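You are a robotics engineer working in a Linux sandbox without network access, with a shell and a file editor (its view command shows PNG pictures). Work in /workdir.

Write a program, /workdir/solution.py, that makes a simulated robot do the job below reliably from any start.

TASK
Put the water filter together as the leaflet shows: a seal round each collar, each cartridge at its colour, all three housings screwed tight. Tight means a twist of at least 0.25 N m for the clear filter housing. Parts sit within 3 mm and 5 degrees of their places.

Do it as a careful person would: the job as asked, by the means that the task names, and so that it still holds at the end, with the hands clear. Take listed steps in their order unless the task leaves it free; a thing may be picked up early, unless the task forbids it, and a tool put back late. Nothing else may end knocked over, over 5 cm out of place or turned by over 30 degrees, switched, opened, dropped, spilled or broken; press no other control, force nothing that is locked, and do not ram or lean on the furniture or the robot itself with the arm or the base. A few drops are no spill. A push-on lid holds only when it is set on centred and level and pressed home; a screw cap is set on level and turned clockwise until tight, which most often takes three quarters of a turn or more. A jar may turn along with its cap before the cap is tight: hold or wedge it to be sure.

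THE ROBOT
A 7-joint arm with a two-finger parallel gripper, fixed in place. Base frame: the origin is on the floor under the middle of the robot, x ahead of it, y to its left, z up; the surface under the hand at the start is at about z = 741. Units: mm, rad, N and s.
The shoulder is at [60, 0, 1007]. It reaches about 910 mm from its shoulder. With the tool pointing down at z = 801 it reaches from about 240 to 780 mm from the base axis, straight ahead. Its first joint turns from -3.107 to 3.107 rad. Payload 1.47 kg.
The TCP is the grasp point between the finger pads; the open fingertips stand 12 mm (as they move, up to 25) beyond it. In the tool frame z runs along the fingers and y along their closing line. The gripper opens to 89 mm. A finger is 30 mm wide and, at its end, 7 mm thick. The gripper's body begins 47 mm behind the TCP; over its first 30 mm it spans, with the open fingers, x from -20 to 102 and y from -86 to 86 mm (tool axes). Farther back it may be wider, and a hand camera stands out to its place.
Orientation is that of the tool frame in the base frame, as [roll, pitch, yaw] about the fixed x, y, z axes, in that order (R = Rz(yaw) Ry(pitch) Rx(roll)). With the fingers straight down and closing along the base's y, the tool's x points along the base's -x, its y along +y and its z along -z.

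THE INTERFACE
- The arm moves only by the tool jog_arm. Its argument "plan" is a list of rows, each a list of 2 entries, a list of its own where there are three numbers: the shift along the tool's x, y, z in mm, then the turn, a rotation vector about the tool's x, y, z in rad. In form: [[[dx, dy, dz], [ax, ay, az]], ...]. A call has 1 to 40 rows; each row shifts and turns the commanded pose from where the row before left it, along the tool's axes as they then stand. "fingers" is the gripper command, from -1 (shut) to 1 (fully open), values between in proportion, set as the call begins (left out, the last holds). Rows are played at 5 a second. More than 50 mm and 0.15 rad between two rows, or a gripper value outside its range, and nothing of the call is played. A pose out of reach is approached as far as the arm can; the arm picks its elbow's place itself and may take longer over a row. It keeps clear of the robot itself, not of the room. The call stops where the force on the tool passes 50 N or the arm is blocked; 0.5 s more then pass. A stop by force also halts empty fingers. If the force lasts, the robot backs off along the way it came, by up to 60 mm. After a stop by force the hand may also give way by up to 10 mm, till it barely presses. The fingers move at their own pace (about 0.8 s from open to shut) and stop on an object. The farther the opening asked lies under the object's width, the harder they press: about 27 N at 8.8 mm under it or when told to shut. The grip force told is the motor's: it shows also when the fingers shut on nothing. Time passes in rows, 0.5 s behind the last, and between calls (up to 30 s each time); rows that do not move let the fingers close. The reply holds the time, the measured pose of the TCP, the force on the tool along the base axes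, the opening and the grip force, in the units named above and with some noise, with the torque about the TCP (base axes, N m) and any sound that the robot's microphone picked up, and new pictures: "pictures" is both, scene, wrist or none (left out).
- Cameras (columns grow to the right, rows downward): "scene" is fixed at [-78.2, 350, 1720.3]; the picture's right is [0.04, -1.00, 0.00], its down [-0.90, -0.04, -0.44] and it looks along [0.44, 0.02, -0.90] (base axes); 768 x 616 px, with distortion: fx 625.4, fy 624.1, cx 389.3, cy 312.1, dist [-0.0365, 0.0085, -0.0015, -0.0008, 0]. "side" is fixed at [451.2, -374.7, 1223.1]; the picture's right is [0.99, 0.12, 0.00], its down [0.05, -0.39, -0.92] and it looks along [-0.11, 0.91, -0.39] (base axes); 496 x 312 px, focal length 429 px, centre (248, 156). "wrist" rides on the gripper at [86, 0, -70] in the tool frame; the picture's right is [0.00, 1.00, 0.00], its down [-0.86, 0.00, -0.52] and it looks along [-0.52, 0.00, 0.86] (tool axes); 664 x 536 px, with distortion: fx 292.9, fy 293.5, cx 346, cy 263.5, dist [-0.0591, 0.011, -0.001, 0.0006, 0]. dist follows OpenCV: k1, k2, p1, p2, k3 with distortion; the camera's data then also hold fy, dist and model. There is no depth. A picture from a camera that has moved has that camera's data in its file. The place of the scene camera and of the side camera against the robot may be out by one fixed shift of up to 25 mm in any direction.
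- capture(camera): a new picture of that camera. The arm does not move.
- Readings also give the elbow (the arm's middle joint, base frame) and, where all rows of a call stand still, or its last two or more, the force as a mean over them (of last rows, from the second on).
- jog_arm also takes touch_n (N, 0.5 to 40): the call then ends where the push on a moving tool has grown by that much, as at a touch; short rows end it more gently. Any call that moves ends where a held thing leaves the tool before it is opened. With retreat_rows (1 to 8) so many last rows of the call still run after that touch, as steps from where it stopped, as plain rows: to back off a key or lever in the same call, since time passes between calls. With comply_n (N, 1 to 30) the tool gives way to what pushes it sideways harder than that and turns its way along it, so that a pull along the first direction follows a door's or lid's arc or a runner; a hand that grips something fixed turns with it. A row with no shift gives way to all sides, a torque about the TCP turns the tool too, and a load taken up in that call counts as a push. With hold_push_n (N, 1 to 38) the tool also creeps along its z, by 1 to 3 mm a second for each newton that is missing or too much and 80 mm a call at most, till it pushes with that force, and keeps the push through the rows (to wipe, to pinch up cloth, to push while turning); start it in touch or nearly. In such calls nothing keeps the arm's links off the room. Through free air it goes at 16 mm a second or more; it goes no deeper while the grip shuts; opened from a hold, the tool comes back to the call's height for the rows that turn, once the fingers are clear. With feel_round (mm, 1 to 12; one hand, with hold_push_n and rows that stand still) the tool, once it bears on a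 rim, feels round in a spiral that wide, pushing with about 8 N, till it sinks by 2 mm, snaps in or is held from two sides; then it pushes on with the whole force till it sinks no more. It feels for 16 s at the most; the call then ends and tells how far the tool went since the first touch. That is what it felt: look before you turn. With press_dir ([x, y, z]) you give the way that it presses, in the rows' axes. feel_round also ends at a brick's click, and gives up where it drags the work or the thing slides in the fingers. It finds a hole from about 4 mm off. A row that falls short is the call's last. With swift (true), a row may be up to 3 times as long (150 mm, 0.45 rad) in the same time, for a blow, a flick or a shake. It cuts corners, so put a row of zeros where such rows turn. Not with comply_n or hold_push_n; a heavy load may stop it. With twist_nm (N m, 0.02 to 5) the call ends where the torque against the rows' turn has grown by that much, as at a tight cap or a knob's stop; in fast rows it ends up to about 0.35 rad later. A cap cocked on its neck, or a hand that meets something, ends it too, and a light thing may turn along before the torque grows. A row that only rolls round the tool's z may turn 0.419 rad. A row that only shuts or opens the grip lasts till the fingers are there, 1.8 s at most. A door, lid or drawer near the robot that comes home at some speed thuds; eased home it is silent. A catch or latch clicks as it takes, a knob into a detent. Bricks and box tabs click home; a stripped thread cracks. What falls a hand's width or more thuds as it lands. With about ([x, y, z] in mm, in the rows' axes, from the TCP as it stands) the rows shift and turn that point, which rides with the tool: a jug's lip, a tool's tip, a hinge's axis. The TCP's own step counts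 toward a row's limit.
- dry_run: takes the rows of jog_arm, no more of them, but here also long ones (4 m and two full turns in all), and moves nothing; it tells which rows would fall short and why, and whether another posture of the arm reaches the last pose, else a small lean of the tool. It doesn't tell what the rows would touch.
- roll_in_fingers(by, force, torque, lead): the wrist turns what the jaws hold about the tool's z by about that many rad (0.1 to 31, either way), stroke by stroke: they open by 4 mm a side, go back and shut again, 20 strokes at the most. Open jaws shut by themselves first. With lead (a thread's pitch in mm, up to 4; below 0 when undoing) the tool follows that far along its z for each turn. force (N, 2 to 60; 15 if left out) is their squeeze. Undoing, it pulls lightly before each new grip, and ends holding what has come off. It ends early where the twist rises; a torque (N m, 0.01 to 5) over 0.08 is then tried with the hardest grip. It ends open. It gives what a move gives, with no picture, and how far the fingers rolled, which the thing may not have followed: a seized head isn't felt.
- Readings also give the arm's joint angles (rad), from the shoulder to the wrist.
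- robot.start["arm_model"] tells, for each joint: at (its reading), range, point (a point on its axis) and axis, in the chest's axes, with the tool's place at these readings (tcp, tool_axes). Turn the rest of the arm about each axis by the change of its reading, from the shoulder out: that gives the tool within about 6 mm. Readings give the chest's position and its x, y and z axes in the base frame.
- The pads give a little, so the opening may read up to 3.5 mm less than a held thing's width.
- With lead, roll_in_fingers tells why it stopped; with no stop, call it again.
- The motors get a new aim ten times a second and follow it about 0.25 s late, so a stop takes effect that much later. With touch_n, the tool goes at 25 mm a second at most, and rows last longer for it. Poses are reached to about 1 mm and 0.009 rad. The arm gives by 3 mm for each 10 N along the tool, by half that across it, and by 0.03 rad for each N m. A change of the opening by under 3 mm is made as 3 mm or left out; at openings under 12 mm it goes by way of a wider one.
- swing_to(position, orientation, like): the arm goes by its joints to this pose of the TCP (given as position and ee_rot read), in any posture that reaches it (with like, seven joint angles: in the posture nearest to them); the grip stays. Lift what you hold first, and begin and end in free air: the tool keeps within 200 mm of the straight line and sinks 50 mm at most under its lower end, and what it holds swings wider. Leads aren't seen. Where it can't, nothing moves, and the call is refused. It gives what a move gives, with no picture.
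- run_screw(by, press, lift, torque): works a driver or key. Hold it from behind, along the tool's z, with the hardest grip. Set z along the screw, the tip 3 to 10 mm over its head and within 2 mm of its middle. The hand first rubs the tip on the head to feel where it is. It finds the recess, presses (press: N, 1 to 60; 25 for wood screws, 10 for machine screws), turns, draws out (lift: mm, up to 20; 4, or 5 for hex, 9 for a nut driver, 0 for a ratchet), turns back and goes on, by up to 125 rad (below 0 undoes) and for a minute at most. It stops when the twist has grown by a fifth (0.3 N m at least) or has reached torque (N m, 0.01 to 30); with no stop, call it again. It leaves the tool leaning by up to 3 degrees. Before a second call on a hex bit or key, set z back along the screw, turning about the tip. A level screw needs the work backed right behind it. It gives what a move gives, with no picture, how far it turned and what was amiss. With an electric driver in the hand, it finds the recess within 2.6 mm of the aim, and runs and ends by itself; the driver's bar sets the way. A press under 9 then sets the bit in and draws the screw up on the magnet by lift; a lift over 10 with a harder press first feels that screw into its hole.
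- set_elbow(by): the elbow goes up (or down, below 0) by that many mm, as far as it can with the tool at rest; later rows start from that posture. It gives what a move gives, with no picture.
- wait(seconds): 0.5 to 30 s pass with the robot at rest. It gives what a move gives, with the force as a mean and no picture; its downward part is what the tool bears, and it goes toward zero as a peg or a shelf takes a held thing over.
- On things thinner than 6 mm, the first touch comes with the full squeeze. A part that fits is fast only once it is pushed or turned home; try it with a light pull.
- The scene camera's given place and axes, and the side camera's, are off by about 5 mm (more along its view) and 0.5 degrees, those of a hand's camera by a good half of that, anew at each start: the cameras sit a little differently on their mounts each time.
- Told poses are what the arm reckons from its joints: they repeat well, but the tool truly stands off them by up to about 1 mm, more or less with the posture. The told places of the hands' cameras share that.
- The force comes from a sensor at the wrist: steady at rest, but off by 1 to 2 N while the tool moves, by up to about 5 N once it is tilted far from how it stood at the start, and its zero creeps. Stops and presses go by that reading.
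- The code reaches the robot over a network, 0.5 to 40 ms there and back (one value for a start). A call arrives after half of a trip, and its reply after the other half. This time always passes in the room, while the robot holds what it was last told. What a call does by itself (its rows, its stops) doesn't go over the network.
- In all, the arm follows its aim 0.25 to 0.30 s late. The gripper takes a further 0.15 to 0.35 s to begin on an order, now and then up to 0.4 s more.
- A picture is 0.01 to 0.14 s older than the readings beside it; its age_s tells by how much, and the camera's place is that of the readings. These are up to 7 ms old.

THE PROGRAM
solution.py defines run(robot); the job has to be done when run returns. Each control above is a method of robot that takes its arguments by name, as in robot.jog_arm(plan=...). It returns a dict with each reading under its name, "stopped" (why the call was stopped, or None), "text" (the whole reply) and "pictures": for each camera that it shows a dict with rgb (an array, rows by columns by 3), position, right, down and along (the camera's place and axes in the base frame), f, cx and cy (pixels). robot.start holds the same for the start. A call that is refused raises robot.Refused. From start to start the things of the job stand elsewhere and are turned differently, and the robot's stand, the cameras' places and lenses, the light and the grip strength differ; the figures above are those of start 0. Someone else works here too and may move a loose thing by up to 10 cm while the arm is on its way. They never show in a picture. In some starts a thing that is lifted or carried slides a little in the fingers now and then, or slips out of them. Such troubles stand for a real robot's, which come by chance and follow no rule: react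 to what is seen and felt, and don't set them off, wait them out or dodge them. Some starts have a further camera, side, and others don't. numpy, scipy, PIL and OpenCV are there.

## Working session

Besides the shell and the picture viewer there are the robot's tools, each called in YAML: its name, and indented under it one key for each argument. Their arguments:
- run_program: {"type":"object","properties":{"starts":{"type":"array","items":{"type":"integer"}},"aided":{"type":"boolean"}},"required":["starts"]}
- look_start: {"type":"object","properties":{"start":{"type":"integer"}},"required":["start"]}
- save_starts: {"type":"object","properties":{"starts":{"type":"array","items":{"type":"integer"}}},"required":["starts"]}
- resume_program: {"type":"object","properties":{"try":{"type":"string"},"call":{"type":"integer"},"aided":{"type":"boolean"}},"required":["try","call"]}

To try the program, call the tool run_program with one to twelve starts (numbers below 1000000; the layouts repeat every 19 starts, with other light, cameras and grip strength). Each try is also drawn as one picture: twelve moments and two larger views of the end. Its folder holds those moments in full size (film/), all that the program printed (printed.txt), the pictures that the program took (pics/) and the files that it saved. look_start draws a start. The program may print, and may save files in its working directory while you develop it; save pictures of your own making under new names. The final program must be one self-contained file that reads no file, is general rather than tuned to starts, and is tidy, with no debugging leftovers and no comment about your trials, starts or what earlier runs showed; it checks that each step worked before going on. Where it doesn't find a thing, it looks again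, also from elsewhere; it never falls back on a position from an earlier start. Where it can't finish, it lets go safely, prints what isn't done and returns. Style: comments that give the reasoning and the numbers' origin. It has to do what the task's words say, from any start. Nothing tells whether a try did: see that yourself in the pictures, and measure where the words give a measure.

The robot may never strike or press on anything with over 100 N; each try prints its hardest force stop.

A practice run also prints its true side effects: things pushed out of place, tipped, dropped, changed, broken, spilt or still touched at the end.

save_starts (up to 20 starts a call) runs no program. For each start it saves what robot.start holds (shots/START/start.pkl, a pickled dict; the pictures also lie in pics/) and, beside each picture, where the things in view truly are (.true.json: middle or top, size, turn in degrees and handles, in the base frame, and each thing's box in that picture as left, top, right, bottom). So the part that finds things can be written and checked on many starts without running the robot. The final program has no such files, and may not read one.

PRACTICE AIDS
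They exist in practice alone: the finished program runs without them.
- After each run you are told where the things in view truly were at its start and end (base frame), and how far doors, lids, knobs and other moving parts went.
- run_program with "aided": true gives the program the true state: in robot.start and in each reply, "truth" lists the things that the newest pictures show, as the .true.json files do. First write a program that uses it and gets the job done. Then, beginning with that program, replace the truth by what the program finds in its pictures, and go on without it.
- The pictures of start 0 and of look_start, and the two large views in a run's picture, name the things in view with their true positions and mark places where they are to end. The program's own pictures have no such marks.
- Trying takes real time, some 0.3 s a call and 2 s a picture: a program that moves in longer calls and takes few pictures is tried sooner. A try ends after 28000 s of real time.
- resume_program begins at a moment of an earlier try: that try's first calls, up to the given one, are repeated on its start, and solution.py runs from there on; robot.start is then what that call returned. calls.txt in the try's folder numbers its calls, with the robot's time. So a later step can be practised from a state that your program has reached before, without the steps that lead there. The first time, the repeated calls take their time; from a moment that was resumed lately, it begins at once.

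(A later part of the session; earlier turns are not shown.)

```bash
cd /workdir && cat src/d_parts.py
```

```text
# ---------------------------------------------------------------------------------------------
# Finding the parts: colour filters propose a pose, and the part's outline is fitted to the edges
# ---------------------------------------------------------------------------------------------
def prism_edges(part, eye, radius, low, high, sides=24, with_face=False):
    """Points and directions along the outline of a prism round the part's axis, seen from `eye`.

    With `with_face`, all the rim of an end that is turned to the eye counts as well.
    """
    a, b = across_axis(part.axis)
    angle = (turns(sides) + part.corner)[:, None]
    corners = radius * (np.cos(angle) * a + np.sin(angle) * b)
    edges = np.roll(corners, -1, axis=0) - corners
    eye = eye - part.centre
    facing = dot(eye - corners, corners + edges / 2) > 0
    points, directions = [], []
    for height, end_facing in [(low, eye @ part.axis < low), (high, eye @ part.axis > high)]:
        rim = (facing != end_facing) | (end_facing and with_face)
        for share in ([0.2, 0.4, 0.6, 0.8] if sides == 6 else [0.5]):
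            points += list(corners[rim] + share * edges[rim] + height * part.axis)
            directions += list(unit(edges[rim]))
    for corner, height in product(corners[facing != np.roll(facing, 1)], np.arange(low + 4, high - 2, 6)):
        points.append(corner + height * part.axis)
        directions.append(part.axis)
    return part.centre + np.reshape(points, (-1, 3)), np.reshape(directions, (-1, 3))


def circle(centre, axis, radius, count):
    a, b = across_axis(axis)
    angle = turns(count)[:, None]
    return centre + radius * (np.cos(angle) * a + np.sin(angle) * b), np.cos(angle) * b - np.sin(angle) * a


def behind_disc(points, eye, centre, axis, radius):
    """Whether a disc hides points from the eye."""
    share = ((centre - points) @ axis) / ((eye - points) @ axis + 1e-9)
    return (share > 0) & (share < 1) & (norm(points + share[:, None] * (eye - points) - centre) < radius)


def outline(view, part):
    """Points and directions along those lines of a part that the view should show."""
    half, eye = part.length / 2, view.p
    if part.kind == 'seal':
        points, directions = circle(part.centre, part.axis, SEAL_RADIUS, 48)
        hidden = np.any([behind_disc(points, eye, view.base.collar(index, COLLAR_TOP), UP, COLLAR_RADIUS + 1.5)
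                         for index in range(3)], axis=0)
    elif part.kind == 'deck':
        sides = [(x, y, 0, 1, 0, 0) for x in np.linspace(*DECK_ENDS, 20)[1:-1] for y in (-DECK_HALF_WIDTH, DECK_HALF_WIDTH)]
        ends = [(x, y, 0, 0, 1, 0) for x in DECK_ENDS for y in np.linspace(-45, 45, 14)]
        points, directions = np.reshape(sides + ends, (-1, 2, 3)).transpose(1, 0, 2) @ rotation(UP, part.corner).T
        points, hidden = points + part.centre, np.False_
    elif part.kind == 'housing':
        shoulder = half - CAP_HEIGHT    # it is rounded off over 4 mm
        points, directions = map(np.vstack, zip(prism_edges(part, eye, part.radius, -half, shoulder - 4),
                                                prism_edges(part, eye, CAP_RADIUS, shoulder, half, sides=6)))
        hidden = behind_disc(points, eye, part.centre + (shoulder - 1) * part.axis, part.axis, part.radius - 2)
    else:
        pieces = [prism_edges(part, eye, part.radius, -half, half, with_face=True)]
        pieces += [circle(end, part.axis, BORE_RADIUS, 14) for end in (part.top, part.foot)
                   if unit(eye - end) @ unit(end - part.centre) > 0.3]
        points, directions = map(np.vstack, zip(*pieces))
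        hidden = np.False_
    visible = view.shows(points) & ~hidden
    return points[visible], directions[visible]


def edge_strength(step, grey):
    """A step in colour, as a multiple of what grain gives at this brightness.

    A change of hue counts threefold, as that is most of what there is to see of a clear housing.
    """
    lighter = step.mean(axis=-1)
    return np.hypot(lighter, 3 * norm(step - lighter[..., None])) / (4 + 0.03 * grey)


def nearest_edges(view, part, window):
    """For points on the outline: their normals in the picture, how far along these an edge lies,
    and how clear that edge is.

    For a seal it is the crest of its red line, not an edge. The window is in pixels.
    """
    points, directions = outline(view, part)
    uv = view.project(points)
    along = unit(view.project(points + directions) - uv)
    normals = along[:, ::-1] * [1, -1]
    offsets = np.arange(-window - 0.5, window + 0.6, 0.25)

    def profile(image, shift):
        at = uv[:, None] + (offsets + shift)[..., None] * normals[:, None]
        return sum(sample(image, at + side * along[:, None]) for side in (-2, -1, 0, 1, 2)) / 5

    if part.kind == 'seal':
        cord = SEAL_CORD * view.focal[0] / norm(points - view.p)[:, None]
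        middle = np.mean([profile(view.redness, share * cord) for share in (-0.4, -0.2, 0, 0.2, 0.4)], axis=0)
        flanks = (profile(view.redness, 1.5 + 0.6 * cord) + profile(view.redness, -1.5 - 0.6 * cord)) / 2
        strength = (middle - flanks) / 0.12
    else:
        strength = edge_strength(profile(view.rgb, 1) - profile(view.rgb, -1), profile(view.grey, 0))
    crest = np.zeros_like(strength, dtype=bool)
    crest[:, 1:-1] = (strength[:, 1:-1] >= np.maximum(strength[:, 2:], strength[:, :-2])) & (strength[:, 1:-1] > 1)
    merit = crest * np.sqrt(abs(strength)) * np.exp(-(offsets / window) ** 2)
    best = merit.max(axis=1)
    return points, normals, np.where(best > 0, offsets[merit.argmax(axis=1)], np.inf), np.minimum(best, 3) ** 2 / 4


def fit(views, part, shifts, twists, pivot=None, windows=(6, 4, 3, 2)):
    """Move a part so that its outline lies on the edges in the views, and score the result.

    `shifts` and `twists` are the ways in which it may move, each as long as is likely.
    """
    shifts, twists = np.reshape(shifts, (-1, 3)), np.reshape(twists, (-1, 3))
    pivot = part.centre if pivot is None else pivot
    total = np.zeros(len(shifts) + len(twists))
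    for window in windows:
        rows, misses, trust = [], [], []
        for view in views:
            points, normals, miss, clearness = nearest_edges(view, part, window)
            found = np.isfinite(miss)
            points, normals = points[found], normals[found]
            motions = [*shifts, *(np.cross(twist, points - pivot) for twist in twists)]
            rows.append(np.column_stack([dot(view.project(points + motion / 100) - view.project(points), normals) * 100
                                         for motion in motions]))
            misses.append(miss[found])
            trust.append(clearness[found])
        rows, misses, trust = map(np.concatenate, (rows, misses, trust))
        change = np.zeros_like(total)
        for _ in range(5):
            weight = trust / (1 + ((misses - rows @ change) / (0.3 * window)) ** 2)
            change = np.linalg.solve(rows.T * weight @ rows + np.eye(len(total)), rows.T * weight @ misses - total)
        total += change
        R = rotation(change[len(shifts):] @ twists)
        part = part.moved(pivot - R @ pivot + change[:len(shifts)] @ shifts, R)
    return replace(part, score=support(views, part))


def support(views, part):
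    """The share of the outline that has an edge on it, in the view that bears it out least."""
    shares = []
    for view in views:
        near = max(1.0, view.focal[0] / norm(part.centre - view.p))   # a pixel, or a millimetre
        misses = nearest_edges(view, part, 2 * near)[2]
        shares.append(np.sum(abs(misses) <= near) / max(len(misses), 16))
    return min(shares)


def fit_resting(views, part, windows=(6, 4, 3, 2)):
    """Fit a part that rests on something. Its height and tilt are only told by two views."""
    a, b = across_axis(part.axis)
    shifts, twists = [[15, 0, 0], [0, 15, 0]], [0.3 * UP]
    if len(views) > 1 and (part.lying or part.kind == 'seal'):
        shifts.append(3 * UP)
        twists += [0.03 * a] if part.lying else [0.15 * a, 0.15 * b]
    part = fit(views, part, shifts, twists, windows=windows)
    if part.kind == 'housing':
        twists.append(0.3 * part.axis)
        part = max((fit(views, replace(part, corner=part.corner + turn), shifts, twists, windows=windows[-3:])
                    for turn in np.radians([0, 20, 40])), key=lambda fitted: fitted.score)
    return part


def cartridge_colour(views, part):
    """Which cartridge this is, by the colour of its upper face; None if it is none of them."""
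    if part.lying:
        face = part.centre + np.linspace(-45, 45, 12)[:, None] * part.axis + 10 * UP
    else:
        face = circle(part.top, part.axis, 14, 12)[0]
    red, green, blue = seen_at(views, 'rgb', face) / np.mean([view.bright for view in views])
    if red > 1.55 * green and green > 1.4 * blue:
        return 'orange'
    if max(red, green, blue) < 0.42:
        return 'black'
    if min(red, green, blue) > 0.8 and abs(red - blue) < 0.15:
        return 'white'
    return None


def bar_kernel(step, angle, length, width):
    """A filter for a bar that is turned by an angle, against the band round it."""
    x, y, _ = np.moveaxis(plane_grid(np.zeros(3), np.ceil(0.7 * length / step) * step, step) @ rotation(UP, angle), 2, 0)
    distance = outside_by(abs(x) - length / 2, abs(y) - width / 2)
    inside, around = distance < -3, (distance > 3) & (distance < 12)
    return inside / inside.sum() - around / around.sum()


def propose_seals(views, grid, step):
    kernel = ring_kernel(step, (17, 22, -0.5), (24.5, 29.5, 1), (32, 37, -0.5))
    for height in (0, REST_TOP, 25, DECK, COLLAR_TOP):
        plane = grid + UP * (height + SEAL_CORD / 2)
        for peak in peaks(filtered(views, 'redness', plane, kernel), 0.1, 5, 6):
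            yield Part('seal', plane[peak], UP)


def propose_standing_cartridges(views, grid, step):
    """The dark bore in the top face."""
    plane = grid + UP * CARTRIDGE_LENGTH
    for peak in peaks(filtered(views, 'shade', plane, ring_kernel(step, (0, 7, -1), (11, 17.5, 1))), 0.3, 14, 5):
        part = Part('white', plane[peak] - UP * CARTRIDGE_LENGTH / 2, UP)
        if cartridge_colour(views, part):
            yield part


def propose_lying_cartridges(views, grid, step, colour):
    channel, sign = {'white': ('shade', 1), 'black': ('shade', -1), 'orange': ('blueness', -1)}[colour]
    angles = turns(36)[:18]
    for height in (0, DECK + 10):
        plane = grid + UP * (height + CARTRIDGE_RADIUS)
        responses = np.array([filtered(views, channel, plane,
                                       sign * bar_kernel(step, angle, CARTRIDGE_LENGTH, 2 * CARTRIDGE_RADIUS))
                              for angle in angles])
        for peak in peaks(responses.max(axis=0), 0.06, 8, 8):
            part = Part(colour, plane[peak], heading(angles[responses[:, peak[0], peak[1]].argmax()]))
            if cartridge_colour(views, part) == colour:
                yield part


def housing_tint(views, part):
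    """How much bluer a lying housing's body is than the table beside it."""
    along, aside = combinations(np.linspace(-60, 35, 8), [-17, 0, 17, -40, 40])
    points = part.centre + along[:, None] * part.axis + aside[:, None] * across_axis(part.axis)[0]
    tint = np.mean([np.clip(sample(view.blueness, view.project(points)), -0.05, 0.25) for view in views], axis=0)
    return tint[abs(aside) < 30].mean() - tint[abs(aside) > 30].mean()


def propose_housings(views, grid, step):
    """The blue cap, and for a lying housing the direction in which its bluish body goes."""
    kernel = ring_kernel(step, (0, 10, 1), (26, 36, -1))
    to_cap = (HOUSING_LENGTH - CAP_HEIGHT) / 2
    plane = grid + UP * (HOUSING_LENGTH - CAP_HEIGHT / 2)
    for peak in peaks(filtered(views, 'blueness', plane, ring_kernel(step, (0, 19, 1), (24, 34, -1))), 0.25, 4, 8):
        yield Part('housing', plane[peak] - UP * to_cap, UP)
    plane = grid + UP * HOUSING_RADIUS
    for peak in peaks(filtered(views, 'blueness', plane, kernel), 0.18, 6, 7):
        parts = [Part('housing', plane[peak] - axis * to_cap, axis) for axis in heading(turns(60))]
        part = max(parts, key=lambda part: housing_tint(views, part))
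        if housing_tint(views, part) > 0.02:
            yield part


def spot_parts(views, middle, colours):
    """The parts on the table round a point of it. Cartridges of the colours given may also lie."""
    step = 2.5
    grid = plane_grid(middle, 400, step)
    found = []

    def consider(proposals, least=0.45):
        for part in sorted((fit_resting(views, part) for part in proposals), key=lambda part: -part.score):
            if part.score < least or views[0].base.distance(part.surface()).min() < -6:
                continue
            if part.kind in COLOURS:
                part.kind = cartridge_colour(views, part)
            taken = any(other.kind == part.kind and (part.kind in COLOURS or norm(other.centre - part.centre) < 25)
                        for other in found)
            if part.kind and not taken:
                found.append(part)

    consider(propose_seals(views, grid, step))
    consider(propose_standing_cartridges(views, grid, step))
    consider(propose_housings(views, grid, step))
    for colour in colours:
        if not any(part.kind == colour for part in found):
            consider(propose_lying_cartridges(views, grid[::2, ::2], 2 * step, colour), least=0.66)
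    return found


def spot_on_collar(views, seated):
    """A part that is at or somewhat above its seat, as it is seen; None if it is not there."""
    twists = {'seal': 0.2 * np.eye(3)[:2], 'housing': [0.3 * UP]}.get(seated.kind, 0.03 * np.eye(3)[:2])
    corners = np.radians([0, 20, 40]) if seated.kind == 'housing' else [0]
    part = max((fit(views, replace(seated, centre=seated.centre + rise * UP, corner=corner), 5 * np.eye(3), twists)
                for rise, corner in product([0, 8, 20], corners)), key=lambda fitted: fitted.score)
    if part.kind == 'housing' and seen_at(views, 'blueness', circle(part.top, UP, 10, 8)[0]) < 0.3:
        return None
    if part.kind in COLOURS:
        # A bare collar has rings much like a white cartridge's, but not its black bore.
        contrast = min(seen_at([view], 'shade', circle(part.top, UP, 14, 12)[0])
                       - seen_at([view], 'shade', circle(part.top, UP, 5, 12)[0]) for view in views)
        if contrast < 0.55 or cartridge_colour(views, part) != part.kind:
            return None
    return part if part.score > 0.35 else None


def base_in_place(view, base, fitted):
    """Whether a view past a held part shows a bare spigot, or a part on a collar, where it was."""
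    if any(spigot_pixel(view, base.collar(index, SPIGOT_TOP), 2.5) is not None
           for index, colour in enumerate(COLOURS) if (index, colour) not in fitted):
        return True
    for part in fitted.values():
        seen = fit([view], part, np.eye(3), [], windows=(4, 3))
        if seen.score > 0.45 and norm(seen.centre - part.centre) < 4:
            return True
    return False


def spot_moved_base(views, base):
    """Where the filter base stands if its deck is no longer where it was; None if it still is."""
    def fit_deck(centre, angle):
        return fit(views, Part('deck', centre, UP, angle), 15 * np.eye(3)[:2], [0.1 * UP], windows=(10, 6, 4, 3, 2))

    deck = fit_deck(base.collar(1, DECK), base.angle)
    if deck.score < 0.45:
        grid = plane_grid(base.collar(1, DECK), 330, 5)
        for angle in base.angle + np.radians(np.arange(-88, 89, 8)):
            response = filtered(views, 'shade', grid, bar_kernel(5, angle, np.ptp(DECK_ENDS), 2 * DECK_HALF_WIDTH))
            others = [fit_deck(grid[peak] - heading(angle) * np.mean(DECK_ENDS), angle) for peak in peaks(response, 0, 2, 4)]
            deck = max([deck, *others], key=lambda fitted: fitted.score)
    moved = Base(deck.centre - UP * DECK, deck.corner)
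    shift = max(norm(moved.collar(index) - base.collar(index)) for index in range(3))
    stayed = support(views, Part('deck', base.collar(1, DECK), UP, base.angle))
    return moved if shift > 3 and deck.score > max(0.45, stayed + 0.15) else None


def spot_in_hand(view, part, p, R):
    """The held part as it is seen, given where the grasp put it and the tool's pose.

    Its weight may have slid it straight down. Between flat fingers it can also shift and swing in
    their plane, but one picture tells that less well, so it has to be clearly the better fit.
    """
    def best_fit(asides, swings, shifts, twists):
        guesses = [part.moved(-p, np.eye(3)).moved(p - slide * UP + aside * R[:, 0], rotation(R[:, 1], swing))
                   for slide, aside, swing in product([0, 5, 10, 15], asides, swings)]
        return max((fit([view], guess, shifts, twists, pivot=p, windows=(10, 6, 4, 3)) for guess in guesses),
                   key=lambda fitted: fitted.score - 0.01 * norm(fitted.foot - part.foot))

    slid = best_fit([0], [0], np.diag([0.2, 0.2, 4]), [])
    shifts = [3 * R[:, 0], R[:, 1], 4 * R[:, 2]]
    if part.kind == 'seal':     # it is pinched in one place only, and can go much farther
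        swung = best_fit([0, -6, 6, -12, 12], [0, -0.25, 0.25], shifts, 0.2 * R.T[:2])
    else:
        swung = best_fit([0], [0, -0.08, 0.08], shifts, 0.06 * R[:, 1])
    if swung.score > max(0.6, slid.score + 0.15):
        return swung
    return replace(part, centre=level(part.centre) + UP * slid.centre[2]) if slid.score > 0.5 else part


class Clutter:
    """A map of where the table is bare. What is neither bare nor a known part may be anything."""

    STEP, HALF = 3.0, 750.0
    HEIGHT = 85.0           # taken for all such things: that of a dish with a lid

    def __init__(self, centre):
        self.grid = plane_grid(centre, self.HALF, self.STEP)
        self.busy = np.ones(self.grid.shape[:2], dtype=bool)
        self.room = np.zeros(self.busy.shape, dtype=np.float32)

    def update(self, views, parts):
        """Bare table shows no edges. What a part hides stays on the map as it was."""
        seen, edges = np.zeros((2, *self.busy.shape), dtype=bool)
        for view in views:
            hidden = np.zeros_like(view.grey)
            for part in parts:
                if view.shows(part.surface(), -30).any():
                    cv2.fillConvexPoly(hidden, cv2.convexHull(view.project(part.surface()).astype(np.int32)), 1)
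            uv = view.project(self.grid)
            shown = view.shows(self.grid) & (sample(cv2.dilate(hidden, np.ones((11, 11))), uv) == 0)
            colour = cv2.GaussianBlur(sample(view.rgb, uv), (0, 0), 0.8)
            strength = np.hypot(*[edge_strength(2 * step, colour.mean(axis=2)) for step in np.gradient(colour, axis=(0, 1))])
            seen |= shown
            edges |= shown & (strength > 1.1)
        self.busy[seen] = edges[seen]
        self.clear(*parts)

    def clear(self, *parts):
        """Where a cartridge or housing rests, nothing else can be."""
        for part in parts:
            if part.kind != 'seal' and part.foot[2] < self.grid[0, 0, 2] + part.radius + 5:
                self.busy[part.distance(self.grid + UP * part.radius) < 22] = False
        self.room = cv2.distanceTransform((~self.busy).astype(np.uint8), cv2.DIST_L2, 3) * self.STEP

    def room_at(self, points):
        return sample(self.room, (points[..., :2] - self.grid[0, 0, :2]) / self.STEP)

    def distance(self, points):
        """Never under 2 mm: the planner shuns such places, but goes there if it has to."""
        return np.maximum(2, outside_by(self.room_at(points), points[..., 2] - self.grid[0, 0, 2] - self.HEIGHT))
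```

```bash
cd /workdir && sed -n 1,380p src/e_job.py
```

```text
# ---------------------------------------------------------------------------------------------
# The job
# ---------------------------------------------------------------------------------------------
TIGHT = 0.42    # N m at the wrist: the 0.25 asked for, and a margin for the sensor and for friction
# The TCP over a housing's mouth when the fingers have its hexagon, their tips just off its shoulder.
CAP_GRIP = HOUSING_LENGTH - CAP_HEIGHT + finger_reach(CAP_FLATS) + 1
CAP_OPENING = 54.0  # clears the hexagon's corners (39.5 mm) by 7 mm a side


class Job:
    def __init__(self, robot):
        self.robot = robot
        self.arm = Arm(robot)
        self.mount = np.zeros(6)
        self.white = np.ones(3)
        self.table = Table(TABLE_GUESS)
        self.base = self.leaflet = self.clutter = None
        self.doubted = None     # the base's pose, if this step has already stopped once to check it
        self.views = []         # the last two pictures of the table
        self.loose = []         # parts seen lying about
        self.fitted = {}        # (collar, kind): the part seen there
        self.tight = set()      # collars whose housing was felt to be tight
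        self.on_table = []      # points known to be on the table, as things were seen resting there
        self.bad_grasps = []    # poses that did not work, so that the next try is another

    def things(self, *without):
        known = [self.table, self.base, self.leaflet, self.clutter, *self.loose, *self.fitted.values()]
        return [thing for thing in known if thing is not None and thing not in without]

    # Looking ----------------------------------------------------------------------------------
    def picture(self):
        picture = self.robot.capture(camera='wrist')['pictures']['wrist']
        return View(picture, self.mount, self.white, self.base, holding=self.arm.held is not None)

    def view_of(self, target, distance, aside=0.0, spin=0.0, floor=200.0):
        """Picture a point from about straight above, or from `aside` rad to the left of that.

        With no spin, the picture's top is away from the robot. The TCP stays `floor` over the table.
        """
        arm = self.arm
        if arm.opening < FULL_OPENING - 3:
            arm.set_opening(FULL_OPENING)
        out = arm.outward(target)
        lean, turn, farther = combinations(np.radians(np.arange(-50, 41, 10)), np.radians([0, -25, 25, -50, 50]),
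                                           [0, 50, 100, 160])
        # The middle of the picture's free part lies 15 degrees off the tool's z, seen from the
        # camera's place in the tool frame.
        sight = np.array([-np.sin(np.radians(15)), 0, np.cos(np.radians(15))])
        R = (rotation(np.cross(out, UP), lean) @ rotation(out, -aside)
             @ pointing_down(bearing(out) + spin + turn) @ shortest_turn(sight, UP))
        p = target - R @ np.array([85.0, 0.0, -70.0]) - (distance + farther)[:, None] * (R @ sight)
        cost = 2 * lean ** 2 + 2 * abs(turn) + farther / 100
        cost[p[:, 2] < self.table.z + floor] = np.inf
        if arm.go_best([(p, R)], cost, FULL_OPENING, self.things()) is None:
            raise Trouble('the camera cannot be brought to where it should look')
        return self.picture()

    def stereo(self, target, distance=400.0, floor=200.0):
        """Two pictures of a place, 25 degrees apart, the nearer one first."""
        side = np.sign(np.cross(self.arm.outward(target), self.arm.p - target)[2]) or 1
        return [self.view_of(target, distance, aside, floor=floor) for aside in (0.22 * side, -0.22 * side)]

    def rise(self):
        """Take the hand up to where nothing on the table reaches, and put the elbow up."""
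        arm = self.arm
        out = arm.outward(arm.p)
        radius, turn = combinations([400, 460, 520], turns(12))
        p = level(arm.kinematics.shoulder) + radius[:, None] * out + UP * (self.table.z + LEAFLET_TOP + 110)
        R = pointing_down(bearing(out) + turn)
        arm.go_best([(p, R)], 0.3 * abs(wrap(turn)) + radius / 200, arm.opening, self.things())
        arm.raise_elbow()

    def find_base(self):
        """Find the filter base and the leaflet, and calibrate the camera."""
        self.rise()
        # The scene camera is set up to watch the work, so the search begins where it points.
        scene = self.robot.start['pictures']['scene']
        p, along = np.array(scene['position']), np.array(scene['along'])
        first = p + along * (TABLE_GUESS - p[2]) / along[2]
        shoulder = level(self.arm.kinematics.shoulder) + UP * TABLE_GUESS
        for turn, radius in product([0, 0.5, -0.5, 1.0, -1.0, 1.5, -1.5], [600, 450]):
            target = shoulder + radius * heading(bearing(first - shoulder) + turn)
            try:
                views = self.stereo(target, 460, floor=LEAFLET_TOP + 70)
                base, _ = calibrate(views, spot_base(views, target), self.mount, 9)
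                break
            except Trouble as trouble:
                print(f'Looking elsewhere: {trouble}.')
        else:
            raise Trouble('the filter base was not found')
        self.base, self.table, self.white = base, Table(base.centre[2]), white_of(views, base)
        for turn in (0, 1.2, -1.2):
            behind = base.centre + 130 * heading(bearing(self.arm.outward(base.centre)) + turn) + 60 * UP
            views += self.stereo(behind, 420, floor=LEAFLET_TOP + 70)
            self.leaflet = spot_leaflet(views, self.table.z)
            if self.leaflet:
                break
        # Turning the camera about the vertical tells an error of its mount from one of the base's place.
        for spin, distance, aside in [(1.5, 300, 0.0), (0.7, 200, 0.3), (-0.7, 200, -0.3), (-1.5, 300, 0.0), (-2.5, 220, 0.0)]:
            views.append(self.view_of(base.collar(1, SPIGOT_TOP), distance, aside, spin, floor=165))
        self.base, self.mount = calibrate(views, base, self.mount, 10)
        self.base, self.mount = calibrate(views, self.base, self.mount, 3)
        self.table, self.clutter = Table(self.base.centre[2]), Clutter(self.base.centre)
        self.on_table += [self.base.centre + self.base.axes @ [x, y, 0]
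                          for x, y in product(DECK_ENDS, [-DECK_HALF_WIDTH, DECK_HALF_WIDTH])]

    def follow_base(self, views):
        """Take note if the filter base has been moved, with all that is on it. Returns whether it has."""
        moved = spot_moved_base(views, self.base)
        if moved:
            print('The filter base has been moved.')
            self.base = moved
            self.fitted = {place: moved.seated(*place) for place in self.fitted}
            for view in views:
                view.base = moved
        return moved is not None

    def is_fitted(self, part):
        collar, offset = self.base.nearest_collar(part.centre)
        return (collar, part.kind) in self.fitted and norm(offset) < 5

    def look_at(self, place, wanted=None):
        """Bring the loose parts and the map up to date round a place. Returns the parts seen."""
        middle = level(place) + UP * self.table.z
        views = self.views = self.stereo(middle + 40 * UP)
        found = [part for part in spot_parts(views, middle, [wanted] * (wanted in COLOURS)) if not self.is_fitted(part)]

        def outdated(old):
            return (all(view.shows(old.surface(), 30).all() for view in views) and norm(old.centre - middle) < 220
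                    or any(new.kind == old.kind and (new.kind in COLOURS or norm(new.centre - old.centre) < 50)
                           for new in found))

        self.loose = found + [old for old in self.loose if not outdated(old)]
        self.on_table += [part.centre for part in found if part.score > 0.6]
        self.clutter.update(views, [*self.loose, *self.fitted.values()])
        return found

    def places_to_look(self):
        """Places that between them show the table round the base, the nearer ones first."""
        along, across, _ = self.base.axes.T
        if across @ self.arm.outward(self.base.centre) < 0:
            along, across = -along, -across
        return [self.base.centre + a * along + b * across for a, b in
                [(-270, 80), (-230, -130), (230, -150), (270, 40), (0, -180), (0, 80), (-460, -30), (450, -70)]]

    def survey(self):
        """Look round until all nine parts have been seen, so that the hand can keep off them."""
        for place in self.places_to_look():
            with suppress(Trouble):
                self.look_at(place)
            if len(self.loose) >= 9:
                return

    def find(self, kind):
        """A loose part of this kind, just seen.

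        One that slipped is looked for first, then the nearest, which clears the way to the rest.
        """
        def remoteness(part):
            return norm(level(part.centre - self.arm.kinematics.shoulder)) + 300 * part.lying

        lost, self.arm.lost = self.arm.lost, None
        known = [lost] * (lost is not None) + sorted(self.loose, key=remoteness)
        for place in [part.centre for part in known if part.kind == kind] + self.places_to_look():
            with suppress(Trouble):
                for _ in range(2):
                    found = [part for part in self.look_at(place, kind) if part.kind == kind]
                    if not found:
                        break
                    part = min(found, key=lambda part: norm(level(part.centre - place)))
                    if norm(level(part.centre - place)) < 110:
                        return part
                    place = part.centre     # it is near the pictures' edge: look straight at it
        raise Trouble(f'no loose {name_of(kind)} is to be seen')

    def inspect(self, collar, kind):
        """Look whether a part is on its collar. Returns it as seen, seated or not, or None."""
        views = self.stereo(self.base.seated(collar, kind).top, 260, floor=170)
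        if self.follow_base(views):
            views = self.stereo(self.base.seated(collar, kind).top, 260, floor=170)
        seated = self.base.seated(collar, kind)
        part = spot_on_collar(views, seated)
        # A seal caught on the rim leans by 16 degrees or more, and a cartridge on the rim stands
        # 15 mm high. A housing counts as set on from the collar's top downwards.
        rise = COLLAR_TOP - THREAD_END + 5 if kind == 'housing' else 6
        self.fitted.pop((collar, kind), None)
        if (part and part.tilt < np.radians(8) and part.centre[2] - seated.centre[2] < rise
                and norm(level(part.centre - seated.centre)) < (7 if kind == 'housing' else 3.5)):
            self.fitted[collar, kind] = part
            self.loose = [other for other in self.loose if not self.is_fitted(other)]
        return part

    # Taking hold ------------------------------------------------------------------------------
    def approach(self, part, p, R, cost, opening, back, lift):
        """Choose one of the grasps (p, R), stop `back` mm short of it, and look at the part once more.

        Returns the part and the grasp as that look corrects them, or None if no grasp can be had.
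        """
        arm = self.arm
        for bad_p, bad_R in self.bad_grasps:
            cost = cost + 4 * np.exp(-norm(p - bad_p) / 25 - norm(R[:, :, 0] - bad_R[:, 0]))
        stations = [(p - back * R[:, :, 2], R), (p, R), (p + lift * UP, R)]
        way = arm.go_best(stations, cost, opening, self.things(part), passed=[part])
        if way is None:
            return None
        view = self.picture()
        seen = fit_resting([view], part, windows=(8, 6, 4, 3))
        if seen.score < 0.45 or norm(seen.centre - part.centre) > 7:
            raise Trouble(f'the {part.name} is not where it was seen')
        seen = fit_resting([*self.views, view], seen, windows=(3, 3, 2))
        turn = shortest_turn(part.axis, seen.axis) if part.lying else np.eye(3)
        if part.kind == 'housing' and not part.lying:
            turn = rotation(UP, wrap(seen.corner - part.corner, np.pi / 3))
        grasp = seen.centre + turn @ (p[way] - part.centre), turn @ R[way]
        self.bad_grasps.append(grasp)
        arm.set_opening(opening)
        arm.move(grasp[0] - back * grasp[1][:, 2], grasp[1])
        return seen, *grasp

    def lift(self, part, seen, width):
        self.arm.take(seen, width, 5.5)
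        self.bad_grasps.clear()
        self.loose.remove(part)
        self.clutter.clear(seen)
        self.arm.move(self.arm.aim[0] + 25 * UP, step=8)

    def grasp(self, part, p, R, cost, opening, width, back, lift):
        """Take a cartridge or housing by one of the grasps and lift it. Returns False if none can be had."""
        chosen = self.approach(part, p, R, cost, opening, back, lift)
        if chosen is None:
            return False
        seen, p, _ = chosen
        if self.arm.feel(p, step=5) and norm(self.arm.p - p) > 4:
            raise Trouble(f'the hand met something on its way to the {part.name}')
        self.arm.trim(np.zeros(3), level(p) + UP * self.arm.p[2])
        self.lift(part, seen, width)
        return True

    def pick_seal(self, seal):
        """Pinch the seal's cord, one finger inside the ring and one outside: so it stays round."""
        arm = self.arm
        angle, side = combinations(turns(24), [-1, 1])
        R = pointing_down(angle)
        spoke = side[:, None] * R[:, :, 1]
        spoke = unit(spoke - UP * (spoke @ seal.axis)[:, None] / seal.axis[2])
        # The flat inner finger meets the ring with its edges, 20 mm from the centre, and the outer
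        # one at 29 mm. So the TCP belongs at 24.5 mm, and the opening will read about 8.5 mm.
        p = seal.centre + 24.5 * spoke + UP * (finger_reach(24) + 7)
        chosen = self.approach(seal, p, R, np.zeros(len(p)), 24, 55, 40)
        if chosen is None:
            raise Trouble('the seal is out of reach')
        seen, p, _ = chosen
        if arm.feel(p, step=5):
            raise Trouble('the hand met something on its way to the seal')
        arm.trim(np.zeros(3), p)
        # The cord is only 4 mm thick, so feel for what it lies on and pinch just above that.
        if arm.feel(arm.aim[0] - 14 * UP, force=2, step=1):
            arm.move(arm.aim[0] + 0.8 * UP)
        self.lift(seal, seen, 8.5)

    def pick_standing(self, part, lift):
        """Take a standing part round the top of its body, with the tool leaning if it is far off."""
        angle, lean = combinations(turns(24), np.radians([0, -12, 12, -24, 24, -36, 36, 45]))
        R = pointing_down(bearing(self.arm.outward(part.centre)) + angle) @ rotation(np.array([0.0, 1.0, 0.0]), lean)
        # Held at its very end, a part swings in the fingers; 15 mm down, the pads' whole length bears.
        p = np.tile(part.top - (15 if part.kind in COLOURS else CAP_HEIGHT + 8) * part.axis, (len(R), 1))
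        return self.grasp(part, p, R, 2 * abs(lean), 2 * part.radius + 22, 2 * part.radius, 75, lift)

    @staticmethod
    def cap_grasps(housing):
        """The six ways to take a standing housing by its hexagon.

        As the opening shows, the grip is narrowest, and so steadiest, across the corners that are seen.
        """
        return np.tile(housing.foot + UP * CAP_GRIP, (6, 1)), pointing_down(housing.corner + np.pi / 2 + turns(6))

    def pick_lying(self, part, to_stand):
        """Take a lying part round its body.

        If it is to be stood up, the tool leans towards its top, so as still to point downwards then.
        Otherwise it may lean either way, which adds some 50 mm of reach for every 10 degrees.
        """
        leans, shifts = (([25, 18, 32, 40], [22, 10, -2, -18]) if to_stand else
                         ([0, -15, 15, -30, 30, -42, 42], [5, 25, -20, -42]))
        lean, shift, roll, flip = combinations(np.radians(leans), shifts, np.radians([0, -8, 8, -16, 16]), [0, np.pi])
        R = (rotation(part.axis, roll) @ rotation(np.cross(UP, part.axis), lean)
             @ pointing_down(bearing(part.axis) + flip))
        # The fingertips reach half the radius past the axis: enough to hold, and clear of the table.
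        width = 2 * part.radius
        p = part.centre + shift[:, None] * part.axis - (finger_reach(width) - part.radius / 2) * R[:, :, 2]
        cost = 2 * abs(lean - lean[0]) + 3 * abs(roll) + abs(shift - shift[0]) / 20
        if to_stand:
            over_foot = ((p[:, None] + hand_points(width) @ R.transpose(0, 2, 1) - part.foot) @ part.axis).min(axis=1)
            cost += np.where(over_foot > 12, flip, np.inf)  # flipped, the camera will hang under the hand
        return self.grasp(part, p, R, cost, width + 16, width, 75, 40)

    # Setting down -----------------------------------------------------------------------------
    def crowding(self, spots, radius):
        """What speaks against putting something of this radius on these spots of the table (inf: no room)."""
        others = [thing.distance(spots + 25 * UP) for thing in self.things(self.table, self.clutter)]
        room = np.min([self.clutter.room_at(spots), *others], axis=0) - radius
        return np.where(room > 6, 4 * np.exp(-room / 20), np.inf)

    def set_down(self, upright):
        """Stand the held part on a free spot of the table, or lay it there. Returns False if there is none."""
        arm, held = self.arm, self.arm.held
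        spots = self.clutter.grid[::8, ::8].reshape(-1, 3)
        # A table is convex, so whatever lies between things that rest on it is on the table too.
        sides = ConvexHull(np.array(self.on_table)[:, :2]).equations
        outside = (spots[:, :2] @ sides[:, :2].T + sides[:, 2]).max(axis=1)
        spots, cost = spots[outside < 15], np.exp(outside[outside < 15] / 10)
        # At about 510 mm from the shoulder the tool can lean every way.
        remote = abs(norm(level(spots - arm.kinematics.shoulder)) - 510)
        cost += self.crowding(spots, held.radius) + norm(level(spots - arm.p)) / 200 + (remote / 80) ** 2
        best, angle = combinations(np.argsort(cost)[:50], turns(18))
        spots, cost = spots[best.astype(int)], cost[best.astype(int)]
        axis = arm.R @ held.axis
        R = rotation(UP, angle) @ shortest_turn(axis, UP if upright else unit(level(axis))) @ arm.R
        p = spots + UP * (held.length / 2 if upright else held.radius) - R @ held.centre
        if not upright:
            # Lying crosswise to the arm, it is easiest to take up again.
            cost += 5 * abs(dot(R @ held.axis, arm.outward(spots)))
            for end in (-0.35, 0.35):
                cost += self.crowding(spots + end * held.length * R @ held.axis, held.radius) / 2
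        opening = arm.opening + 18
        away = p - 60 * R[:, :, 2] + 20 * UP
        way = arm.go_best([(p + 35 * UP, R), (p + 5 * UP, R), (away, R)], cost, opening, self.things())
        if way is None:
            return False
        if arm.feel(p[way] + 16 * UP, force=4) or not arm.feel(p[way] - 20 * UP, force=3, step=1.5):
            raise Trouble(f'the {held.name} did not come to rest on the table')
        self.loose.append(held.moved(*arm.pose))
        arm.release(opening)
        arm.move(away[way], step=10)
        return True

    def fetch(self, kind):
        """Get a cartridge into the hand by its top, or a housing by its hexagon.

        One that lies is first stood on the table. Where the arm has no grasp for that, the part is
        first laid in a better place.
        """
        for _ in range(4):
            part = self.find(kind)
            if part.lying:
                # A cartridge is the same at both ends, so either may become its top.
                upright = self.pick_lying(part, to_stand=True)
                if not upright and kind in COLOURS:
                    part.axis = -part.axis
                    upright = self.pick_lying(part, to_stand=True)
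                held = upright or self.pick_lying(part, to_stand=False)
            elif kind in COLOURS:
                if self.pick_standing(part, lift=100):
                    return
                held = upright = False
            else:
                if self.grasp(part, *self.cap_grasps(part), np.zeros(6), CAP_OPENING, CAP_FLATS, 50, 30):
                    return
                held = upright = self.pick_standing(part, lift=50)
            if not held:
                raise Trouble(f'the {part.name} is out of reach')
            if not (self.set_down(upright) or part.lying and upright and self.set_down(False)):
                raise Trouble(f'there is no place to set the {part.name} down')
        raise Trouble(f'the {name_of(kind)} does not stay upright')

    # Fitting ----------------------------------------------------------------------------------
    def upright_tool(self, angles):
        """The tool's axes with the held part upright, turned about the vertical by these angles."""
        return rotation(UP, angles) @ shortest_turn(self.arm.R @ self.arm.held.axis, UP) @ self.arm.R

    def carry_to_collar(self, stations, cost, opening, *without):
        """Bring the held part over a collar, and see there whether it has slid or the base has moved."""
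        arm = self.arm
        way = arm.go_best(stations, cost, opening, self.things(self.clutter, *without), passed=[self.clutter])
        if way is None:
            raise Trouble('the collar is out of reach')
        view = self.picture()
        if self.base is not self.doubted and not base_in_place(view, self.base, self.fitted):
            self.doubted = self.base
            raise Trouble('the filter base is not seen where it was')
```

```bash
cd /workdir && sed -n '381,$p' src/e_job.py; cat src/z_log.py
```

```text
        arm.held = spot_in_hand(view, arm.held.moved(*arm.pose), *arm.pose).seen_from(*arm.pose)
        return way

    def lower_onto(self, collar, start, seat, depth):
        """Lower the held part's foot from one height to `depth` under another, on a collar's axis.

        If it catches above that seat, try a little to the sides, first along the tool's x, where
        the fingers do not centre it.
        """
        arm = self.arm
        x, y = unit(level(arm.R[:, 0])), unit(level(arm.R[:, 1]))
        for aside in (0 * x, 2.5 * x, -2.5 * x, 2.5 * y, -2.5 * y, 5 * x, -5 * x):
            arm.trim(arm.held.foot, self.base.collar(collar, start) + aside)
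            arm.feel(arm.aim[0] - (start - seat + depth) * UP, force=3.5, step=2)
            height = arm.held.moved(*arm.pose).foot[2] - self.table.z
            if height < seat:
                return
            arm.move(arm.aim[0] + max(start - height, 3) * UP, step=5)
            start = max(start, height + 3)
        raise Trouble(f'the {arm.held.name} does not go on')

    def fit_seal(self, collar):
        arm = self.arm
        seal = self.find('seal')
        nearest, offset = self.base.nearest_collar(seal.centre)
        if norm(offset) < 14 and (nearest, 'seal') not in self.fitted:
            return self.settle_seal(seal, nearest, offset)
        self.pick_seal(seal)
        over = self.base.collar(collar, SPIGOT_TOP + 9)
        R = pointing_down(turns(36))
        p = over - R @ arm.held.centre
        self.carry_to_collar([(p + 55 * UP, R), (p, R)], np.zeros(36), 15)
        if arm.held.moved(*arm.pose).tilt > np.radians(5):
            arm.move(arm.aim[0], self.upright_tool(0.0))
        arm.trim(arm.held.centre, over)
        # The inner finger lands on the collar's rim. Let go there, the seal drops round the collar.
        arm.feel(arm.aim[0] - 19 * UP, force=2, step=1.5)
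        arm.release(15)
        arm.move(arm.aim[0] + 50 * UP, step=10)

    def settle_seal(self, seal, collar, offset):
        """Bring down a seal that has caught on its collar, with a finger on either side of it."""
        arm = self.arm
        off_centre = norm(offset) > 2
        R = pointing_down(bearing(offset if off_centre else seal.axis) + np.pi / 2 + turns(2))
        middle = self.base.collar(collar, DECK + finger_reach(2 * SEAL_RADIUS))
        stations = [(np.tile(middle + height * UP, (2, 1)), R) for height in (45, 2)]
        if arm.go_best(stations, np.zeros(2), arm.opening, self.things(seal, *self.fitted.values())) is None:
            raise Trouble('the seal on the collar is out of reach')
        if off_centre:
            # Closing to just under the seal's diameter pushes it to the middle.
            arm.feel(middle + 2 * UP, step=3)
            for opening in (72, 2 * seal.radius - 1, 66):
                arm.set_opening(opening)
        # Then the fingers, 2 mm clear of the collar, wipe it down to the deck.
        arm.trim(np.zeros(3), middle + 26 * UP)
        arm.set_opening(2 * COLLAR_RADIUS + 4)
        arm.feel(arm.aim[0] - 26 * UP, force=6, step=1.5)
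        arm.move(middle + 50 * UP, step=10)
        if collar != self.next_step()[0]:
            self.inspect(collar, 'seal')

    def fit_cartridge(self, collar):
        arm = self.arm
        self.fetch(COLOURS[collar])
        opening = 2 * CARTRIDGE_RADIUS + 15
        R = self.upright_tool(turns(36))
        p = self.base.collar(collar, DECK) - R @ arm.held.foot
        self.carry_to_collar([(p + 95 * UP, R), (p, R), (p - 50 * R[:, :, 2], R)], np.zeros(36), opening)
        arm.move(arm.aim[0], self.upright_tool(0.0))
        # It slides over the spigot without force; 7 mm under the collar's rim, it can only be inside.
        self.lower_onto(collar, SPIGOT_TOP + 10, COLLAR_TOP - 7, depth=18)
        arm.release(opening)
        arm.move(arm.aim[0] - 50 * arm.R[:, 2], step=10)

    def fit_housing(self, collar):
        if (collar, 'housing') in self.fitted:
            self.take_cap_again(collar)
        else:
            self.set_housing_on(collar)
        self.screw(collar)

    def set_housing_on(self, collar):
        arm = self.arm
        self.fetch('housing')
        # The mouth has to pass over the cartridge. If the arm does not reach that high so far out,
        # the housing goes on leaning towards the robot, for which its bore leaves 11 mm of play.
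        top = DECK + CARTRIDGE_LENGTH
        angle, lean = combinations(turns(24), np.radians([0, 3, 6]))
        upright = self.upright_tool(angle)
        leaning = rotation(np.cross(arm.outward(self.base.collar(collar)), UP), lean) @ upright
        stations = [(self.base.collar(collar, height) - R @ arm.held.foot, R)
                    for height, R in [(top + 22, leaning), (SPIGOT_TOP + 5, upright)]]
        # Beginning with the last joint far back leaves it most of a turn for the first stroke.
        cost = 10 * lean + 0.3 * arm.kinematics.solve(*stations[1])[0][:, 6]
        R = upright[self.carry_to_collar(stations, cost, CAP_OPENING)]
        self.lower_onto(collar, top + 10, top - 10, depth=5)
        low = self.base.collar(collar, SPIGOT_TOP + 5)
        if arm.feel(low - R @ arm.held.foot, R, step=5):
            raise Trouble('the housing caught on the cartridge')
        arm.trim(arm.held.foot, low)
        if not arm.feel(arm.aim[0] - 28 * UP, force=5, step=1.5):
            raise Trouble('the housing did not meet the collar')
        self.fitted[collar, 'housing'] = arm.held.moved(*arm.pose)
        arm.held = None

    def take_cap_again(self, collar):
        housing = self.fitted[collar, 'housing']
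        p, R = self.cap_grasps(housing)
        way = self.arm.go_best([(p + 40 * UP, R), (p, R)], np.zeros(6), CAP_OPENING, self.things(housing), [housing])
        if way is None:
            raise Trouble('the housing on the collar is out of reach')
        self.arm.set_opening(CAP_OPENING)
        self.grip_cap(p[way])

    def grip_cap(self, p):
        """Go down over the hexagon of a housing that stands on its collar, and shut on it."""
        arm = self.arm
        arm.trim(np.zeros(3), level(p) + UP * arm.p[2])
        arm.feel(arm.aim[0] + UP * (p[2] - arm.p[2]), step=3)
        arm.set_opening(0)
        if abs(arm.opening - CAP_FLATS) > 6.5:
            raise Trouble('the fingers missed the hexagon')

    def screw(self, collar):
        """Turn the gripped housing clockwise, stroke by stroke, until the wrist feels it tight.

        The thread has a pitch of 3 mm, so it takes about 2.7 turns down to the seal. A stroke goes
        as far as the last joint does; a light push lets the hand follow the thread.
        """
        arm = self.arm
        step = 0.14
        for _ in range(8):
            rows = int(np.clip((arm.kinematics.high[6] - 0.3 - arm.q[6]) / step, 1, 40))
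            stopped = arm.jog([[[0, 0, 0], [0, 0, step]]] * rows, hold_push_n=5, twist_nm=0.3)
            if stopped and arm.p[2] - self.table.z > THREAD_END + CAP_GRIP + 4.5:
                # Stiff while still so far over the seal, it is cocked: undo the stroke.
                rows = int(np.clip((arm.q[6] - arm.kinematics.low[6] - 0.3) / step, 1, 40))
                arm.jog([[[0, 0, 0], [0, 0, -step]]] * rows, hold_push_n=2, twist_nm=0.8)
                raise Trouble('the housing jams on the thread')
            tight = stopped and self.tighten()
            arm.release(CAP_OPENING)
            arm.aim = arm.pose
            height = min(arm.p[2] - self.table.z, THREAD_START + 3 + CAP_GRIP)
            p, angle = self.base.collar(collar, height), bearing(arm.R[:, 0])
            if tight:
                self.tight.add(collar)
                return arm.move(p + 30 * UP, step=10)
            # Come back, clear of the shoulder, by a whole number of the hexagon's sides.
            back = np.pi / 3 * int((arm.q[6] - arm.kinematics.low[6] - 0.2) / (np.pi / 3))
            if arm.play([(p + 8 * UP, pointing_down(angle + back * share)) for share in np.linspace(0, 1, 40)]):
                raise Trouble('the hand was stopped while it turned back')
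            self.grip_cap(p)
        raise Trouble('the housing does not get tight')

    def tighten(self):
        """Turn on in small steps until the twist, read at rest, shows the housing tight.

        The wrist gives 0.03 rad for each N m, so a step adds 0.2 N m at the most.
        """
        for _ in range(25):
            if self.arm.reply['torque'][2] > TIGHT:
                return True
            self.arm.jog([[[0, 0, 0], [0, 0, 0.006]], STILL])
        return False

    # The whole ---------------------------------------------------------------------------------
    def recover(self):
        """Get the hand empty and clear after a step that failed."""
        arm = self.arm
        arm.aim = arm.pose
        if arm.held:
            part = arm.held.moved(*arm.pose)
            collar, offset = self.base.nearest_collar(part.foot)
            # A housing that is already over its cartridge cannot fall: it is simply let go.
            if not (part.kind == 'housing' and norm(offset) < 8 and part.foot[2] < self.table.z + CARTRIDGE_LENGTH):
                with suppress(Trouble):
                    arm.move(arm.p + 20 * UP, step=10)
                    if self.set_down(upright=not part.lying):
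                        return
        with suppress(Trouble):
            if arm.held:
                arm.feel(level(arm.p) + UP * self.table.z, step=3)
        arm.release(min(FULL_OPENING, arm.opening + 16))
        with suppress(Trouble):
            if arm.p[2] < self.table.z + THREAD_START + CAP_GRIP + 30:
                arm.feel(arm.aim[0] - 60 * arm.R[:, 2], force=10, step=5)

    def is_done(self, collar, kind):
        return (collar, kind) in self.fitted and (kind != 'housing' or collar in self.tight)

    def complete(self, collar, kind, fit_part):
        """Fit one part and look at the result, again and again if need be. Returns whether it sits."""
        self.doubted = None
        for _ in range(7):
            if self.is_done(collar, kind):
                break
            try:
                if abs(self.arm.q[2]) > 0.9:
                    self.rise()
                fit_part(collar)
            except (Trouble, self.robot.Refused) as trouble:
                print(f'Collar {collar + 1}, {name_of(kind)}: {trouble}.')
                self.recover()
            with suppress(Trouble):
                part = self.inspect(collar, kind)
                if part and (collar, kind) not in self.fitted:
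                    print(f'Collar {collar + 1}: the {part.name} does not sit right.')
                    self.arm.lost = part
        return self.is_done(collar, kind)

    def steps(self):
        """The leaflet's order: all seals, then all cartridges, then all housings."""
        return [(collar, kind, fit_part)
                for kinds, fit_part in [(['seal'] * 3, self.fit_seal), (COLOURS, self.fit_cartridge),
                                        (['housing'] * 3, self.fit_housing)]
                for collar, kind in enumerate(kinds)]

    def next_step(self):
        return next((step for step in self.steps() if not self.is_done(*step[:2])), None)

    def run(self):
        try:
            self.find_base()
            self.survey()
            for step in self.steps():
                if not self.complete(*step):
                    break
        except (Trouble, self.robot.Refused) as trouble:
            print(f'Giving up: {trouble}.')
            self.recover()
        with suppress(Trouble):
            self.rise()
        missing = [f'{name_of(kind)} on collar {collar + 1}' for collar, kind, _ in self.steps()
                   if not self.is_done(collar, kind)]
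        print('Not done: ' + ', '.join(missing) + '.' if missing else 'The filter is put together and tight.')


def run(robot):
    Job(robot).run()


# ======== development overlay: logging ========
import zlib, pickle, sys, time, traceback
np.set_printoptions(precision=1, suppress=True, linewidth=200)
LOG = []
_pic = Job.picture
def _picture(self):
    rep = self.robot.capture(camera='wrist')
    v = View(rep['pictures']['wrist'], self.mount, self.white, self.base, holding=self.arm.held is not None); v.truth = rep.get('truth'); v.n = len(LOG)
    f = sys._getframe(1); names = []
    while f: names.append(f.f_code.co_name); f = f.f_back
    pic = dict(rep['pictures']['wrist']); pic['rgb'] = cv2.imencode('.png', pic['rgb'])[1]
    h = self.arm.held
    LOG.append(dict(pic=pic, truth=v.truth, by=names[:6], pose=self.arm.pose, opening=self.arm.opening, t=self.arm.reply['time'], mount=self.mount,
                    base=self.base and (self.base.centre, self.base.angle), held=h and (h.kind, h.centre, h.axis), fitted=list(self.fitted),
                    leaflet=self.leaflet and dict(self.leaflet.__dict__), loose=[dict(p.__dict__) for p in self.loose]))
    TRACE.append(f'PIC {v.n} {names[:4]}')
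    return v
Job.picture = _picture
TRACE = []
_jog = Arm.jog
def _jog2(self, rows, **o):
    s = _jog(self, rows, **o); r = self.reply
    f = sys._getframe(1); names = []
    while f and len(names) < 5: names.append(f.f_code.co_name); f = f.f_back
    TRACE.append(f"{r['time']} {'<'.join(names)} n{len(rows)} {o} p{self.p} e{self.p-self.aim[0]} F{r['ft_force']} T{r['torque'][2]} w{r['grip_width']} q{self.q} {r.get('sound') or ''} {(s or '')[:90]}")
    if r.get('sound'): print('SOUND', r['time'], r['sound'])
    return s
Arm.jog = _jog2
_print = print
def print(*a):
    TRACE.append('>> ' + ' '.join(map(str, a))); _print(f'[{len(LOG)}]', *a)
_ti = Trouble.__init__
def _tinit(self, *a): _ti(self, *a); TRACE.append(f'!! {a}'); snap(a)
Trouble.__init__ = _tinit
_sih = spot_in_hand
def spot_in_hand(view, part, p, R):
    g = _sih(view, part, p, R)
    t = view.truth and min(view.truth, key=lambda t: norm(t['centre'] - part.centre))
    m = f"hand {part.kind} seen {g.centre - part.centre} tilt {np.degrees(g.tilt):.0f} true {t and (t['centre'] - part.centre, t['tilt'])}"
    print(m) if norm(g.centre - part.centre) > 2.5 or (t and norm(t['centre'] - part.centre) > 2.5) else TRACE.append(m)
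    return g
_ins = Job.inspect
def _inspect(self, collar, kind):
    p = _ins(self, collar, kind)
    TRACE.append(f"inspect {collar} {kind} {p and (p.centre - self.base.seated(collar, kind).centre, round(np.degrees(p.tilt)), round(p.score, 2))}")
    if not p: print('inspect: none', collar, kind)
    return p
Job.inspect = _inspect
_tg = Job.tighten
TQ = []
def _tighten(self):
    r = _tg(self); TQ.append(self.arm.reply['torque'][2]); return r
Job.tighten = _tighten
def freeze(o):
    if isinstance(o, View): return None
    if isinstance(o, (Part, Base, Leaflet, Table, Clutter, Kinematics, Arm, Job)):
        return {'__c': type(o).__name__, **{k: freeze(v) for k, v in o.__dict__.items() if k not in ('robot', 'reply', 'grid', 'room')}}
    if isinstance(o, dict): return {k: freeze(v) for k, v in o.items()}
    if isinstance(o, list): return [freeze(v) for v in o]
    if isinstance(o, (set, np.ndarray)): return o.copy()
    return o
def thaw(o):
    if isinstance(o, dict):
        d = {k: thaw(v) for k, v in o.items() if k != '__c'}
        if '__c' not in o: return d
        x = object.__new__(globals()[o['__c']]); x.__dict__.update(d)
        if o['__c'] == 'Job' and x.clutter:
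            x.clutter.grid = plane_grid(x.c0, Clutter.HALF, Clutter.STEP); x.clutter.update([], [])
        return x
    if isinstance(o, list): return [thaw(v) for v in o]
    return o
STATES = []
JOB = []
_ji = Job.__init__
def _jinit(self, robot): _ji(self, robot); JOB.append(self)
Job.__init__ = _jinit
def snap(why):
    if JOB and len(STATES) < 60:
        j = JOB[-1]
        if j.clutter: j.c0 = (j.clutter.grid[0, 0] + j.clutter.grid[-1, -1]) / 2
        STATES.append((why, j.arm.reply['time'], zlib.compress(pickle.dumps(freeze(j))))); TRACE.append(f'STATE {len(STATES) - 1}')
_cp = Job.complete
def _complete(self, *a): snap(a[:2]); return _cp(self, *a)
Job.complete = _complete
_run = run
def run(robot):
    t = time.process_time()
    try: _run(robot)
    except Exception: print(traceback.format_exc()[-400:])
    pickle.dump(LOG, open('log.pkl', 'wb')); pickle.dump(STATES, open('states.pkl', 'wb')); open('trace.txt', 'w').write('\n'.join(TRACE))
    print('twists', TQ)
```

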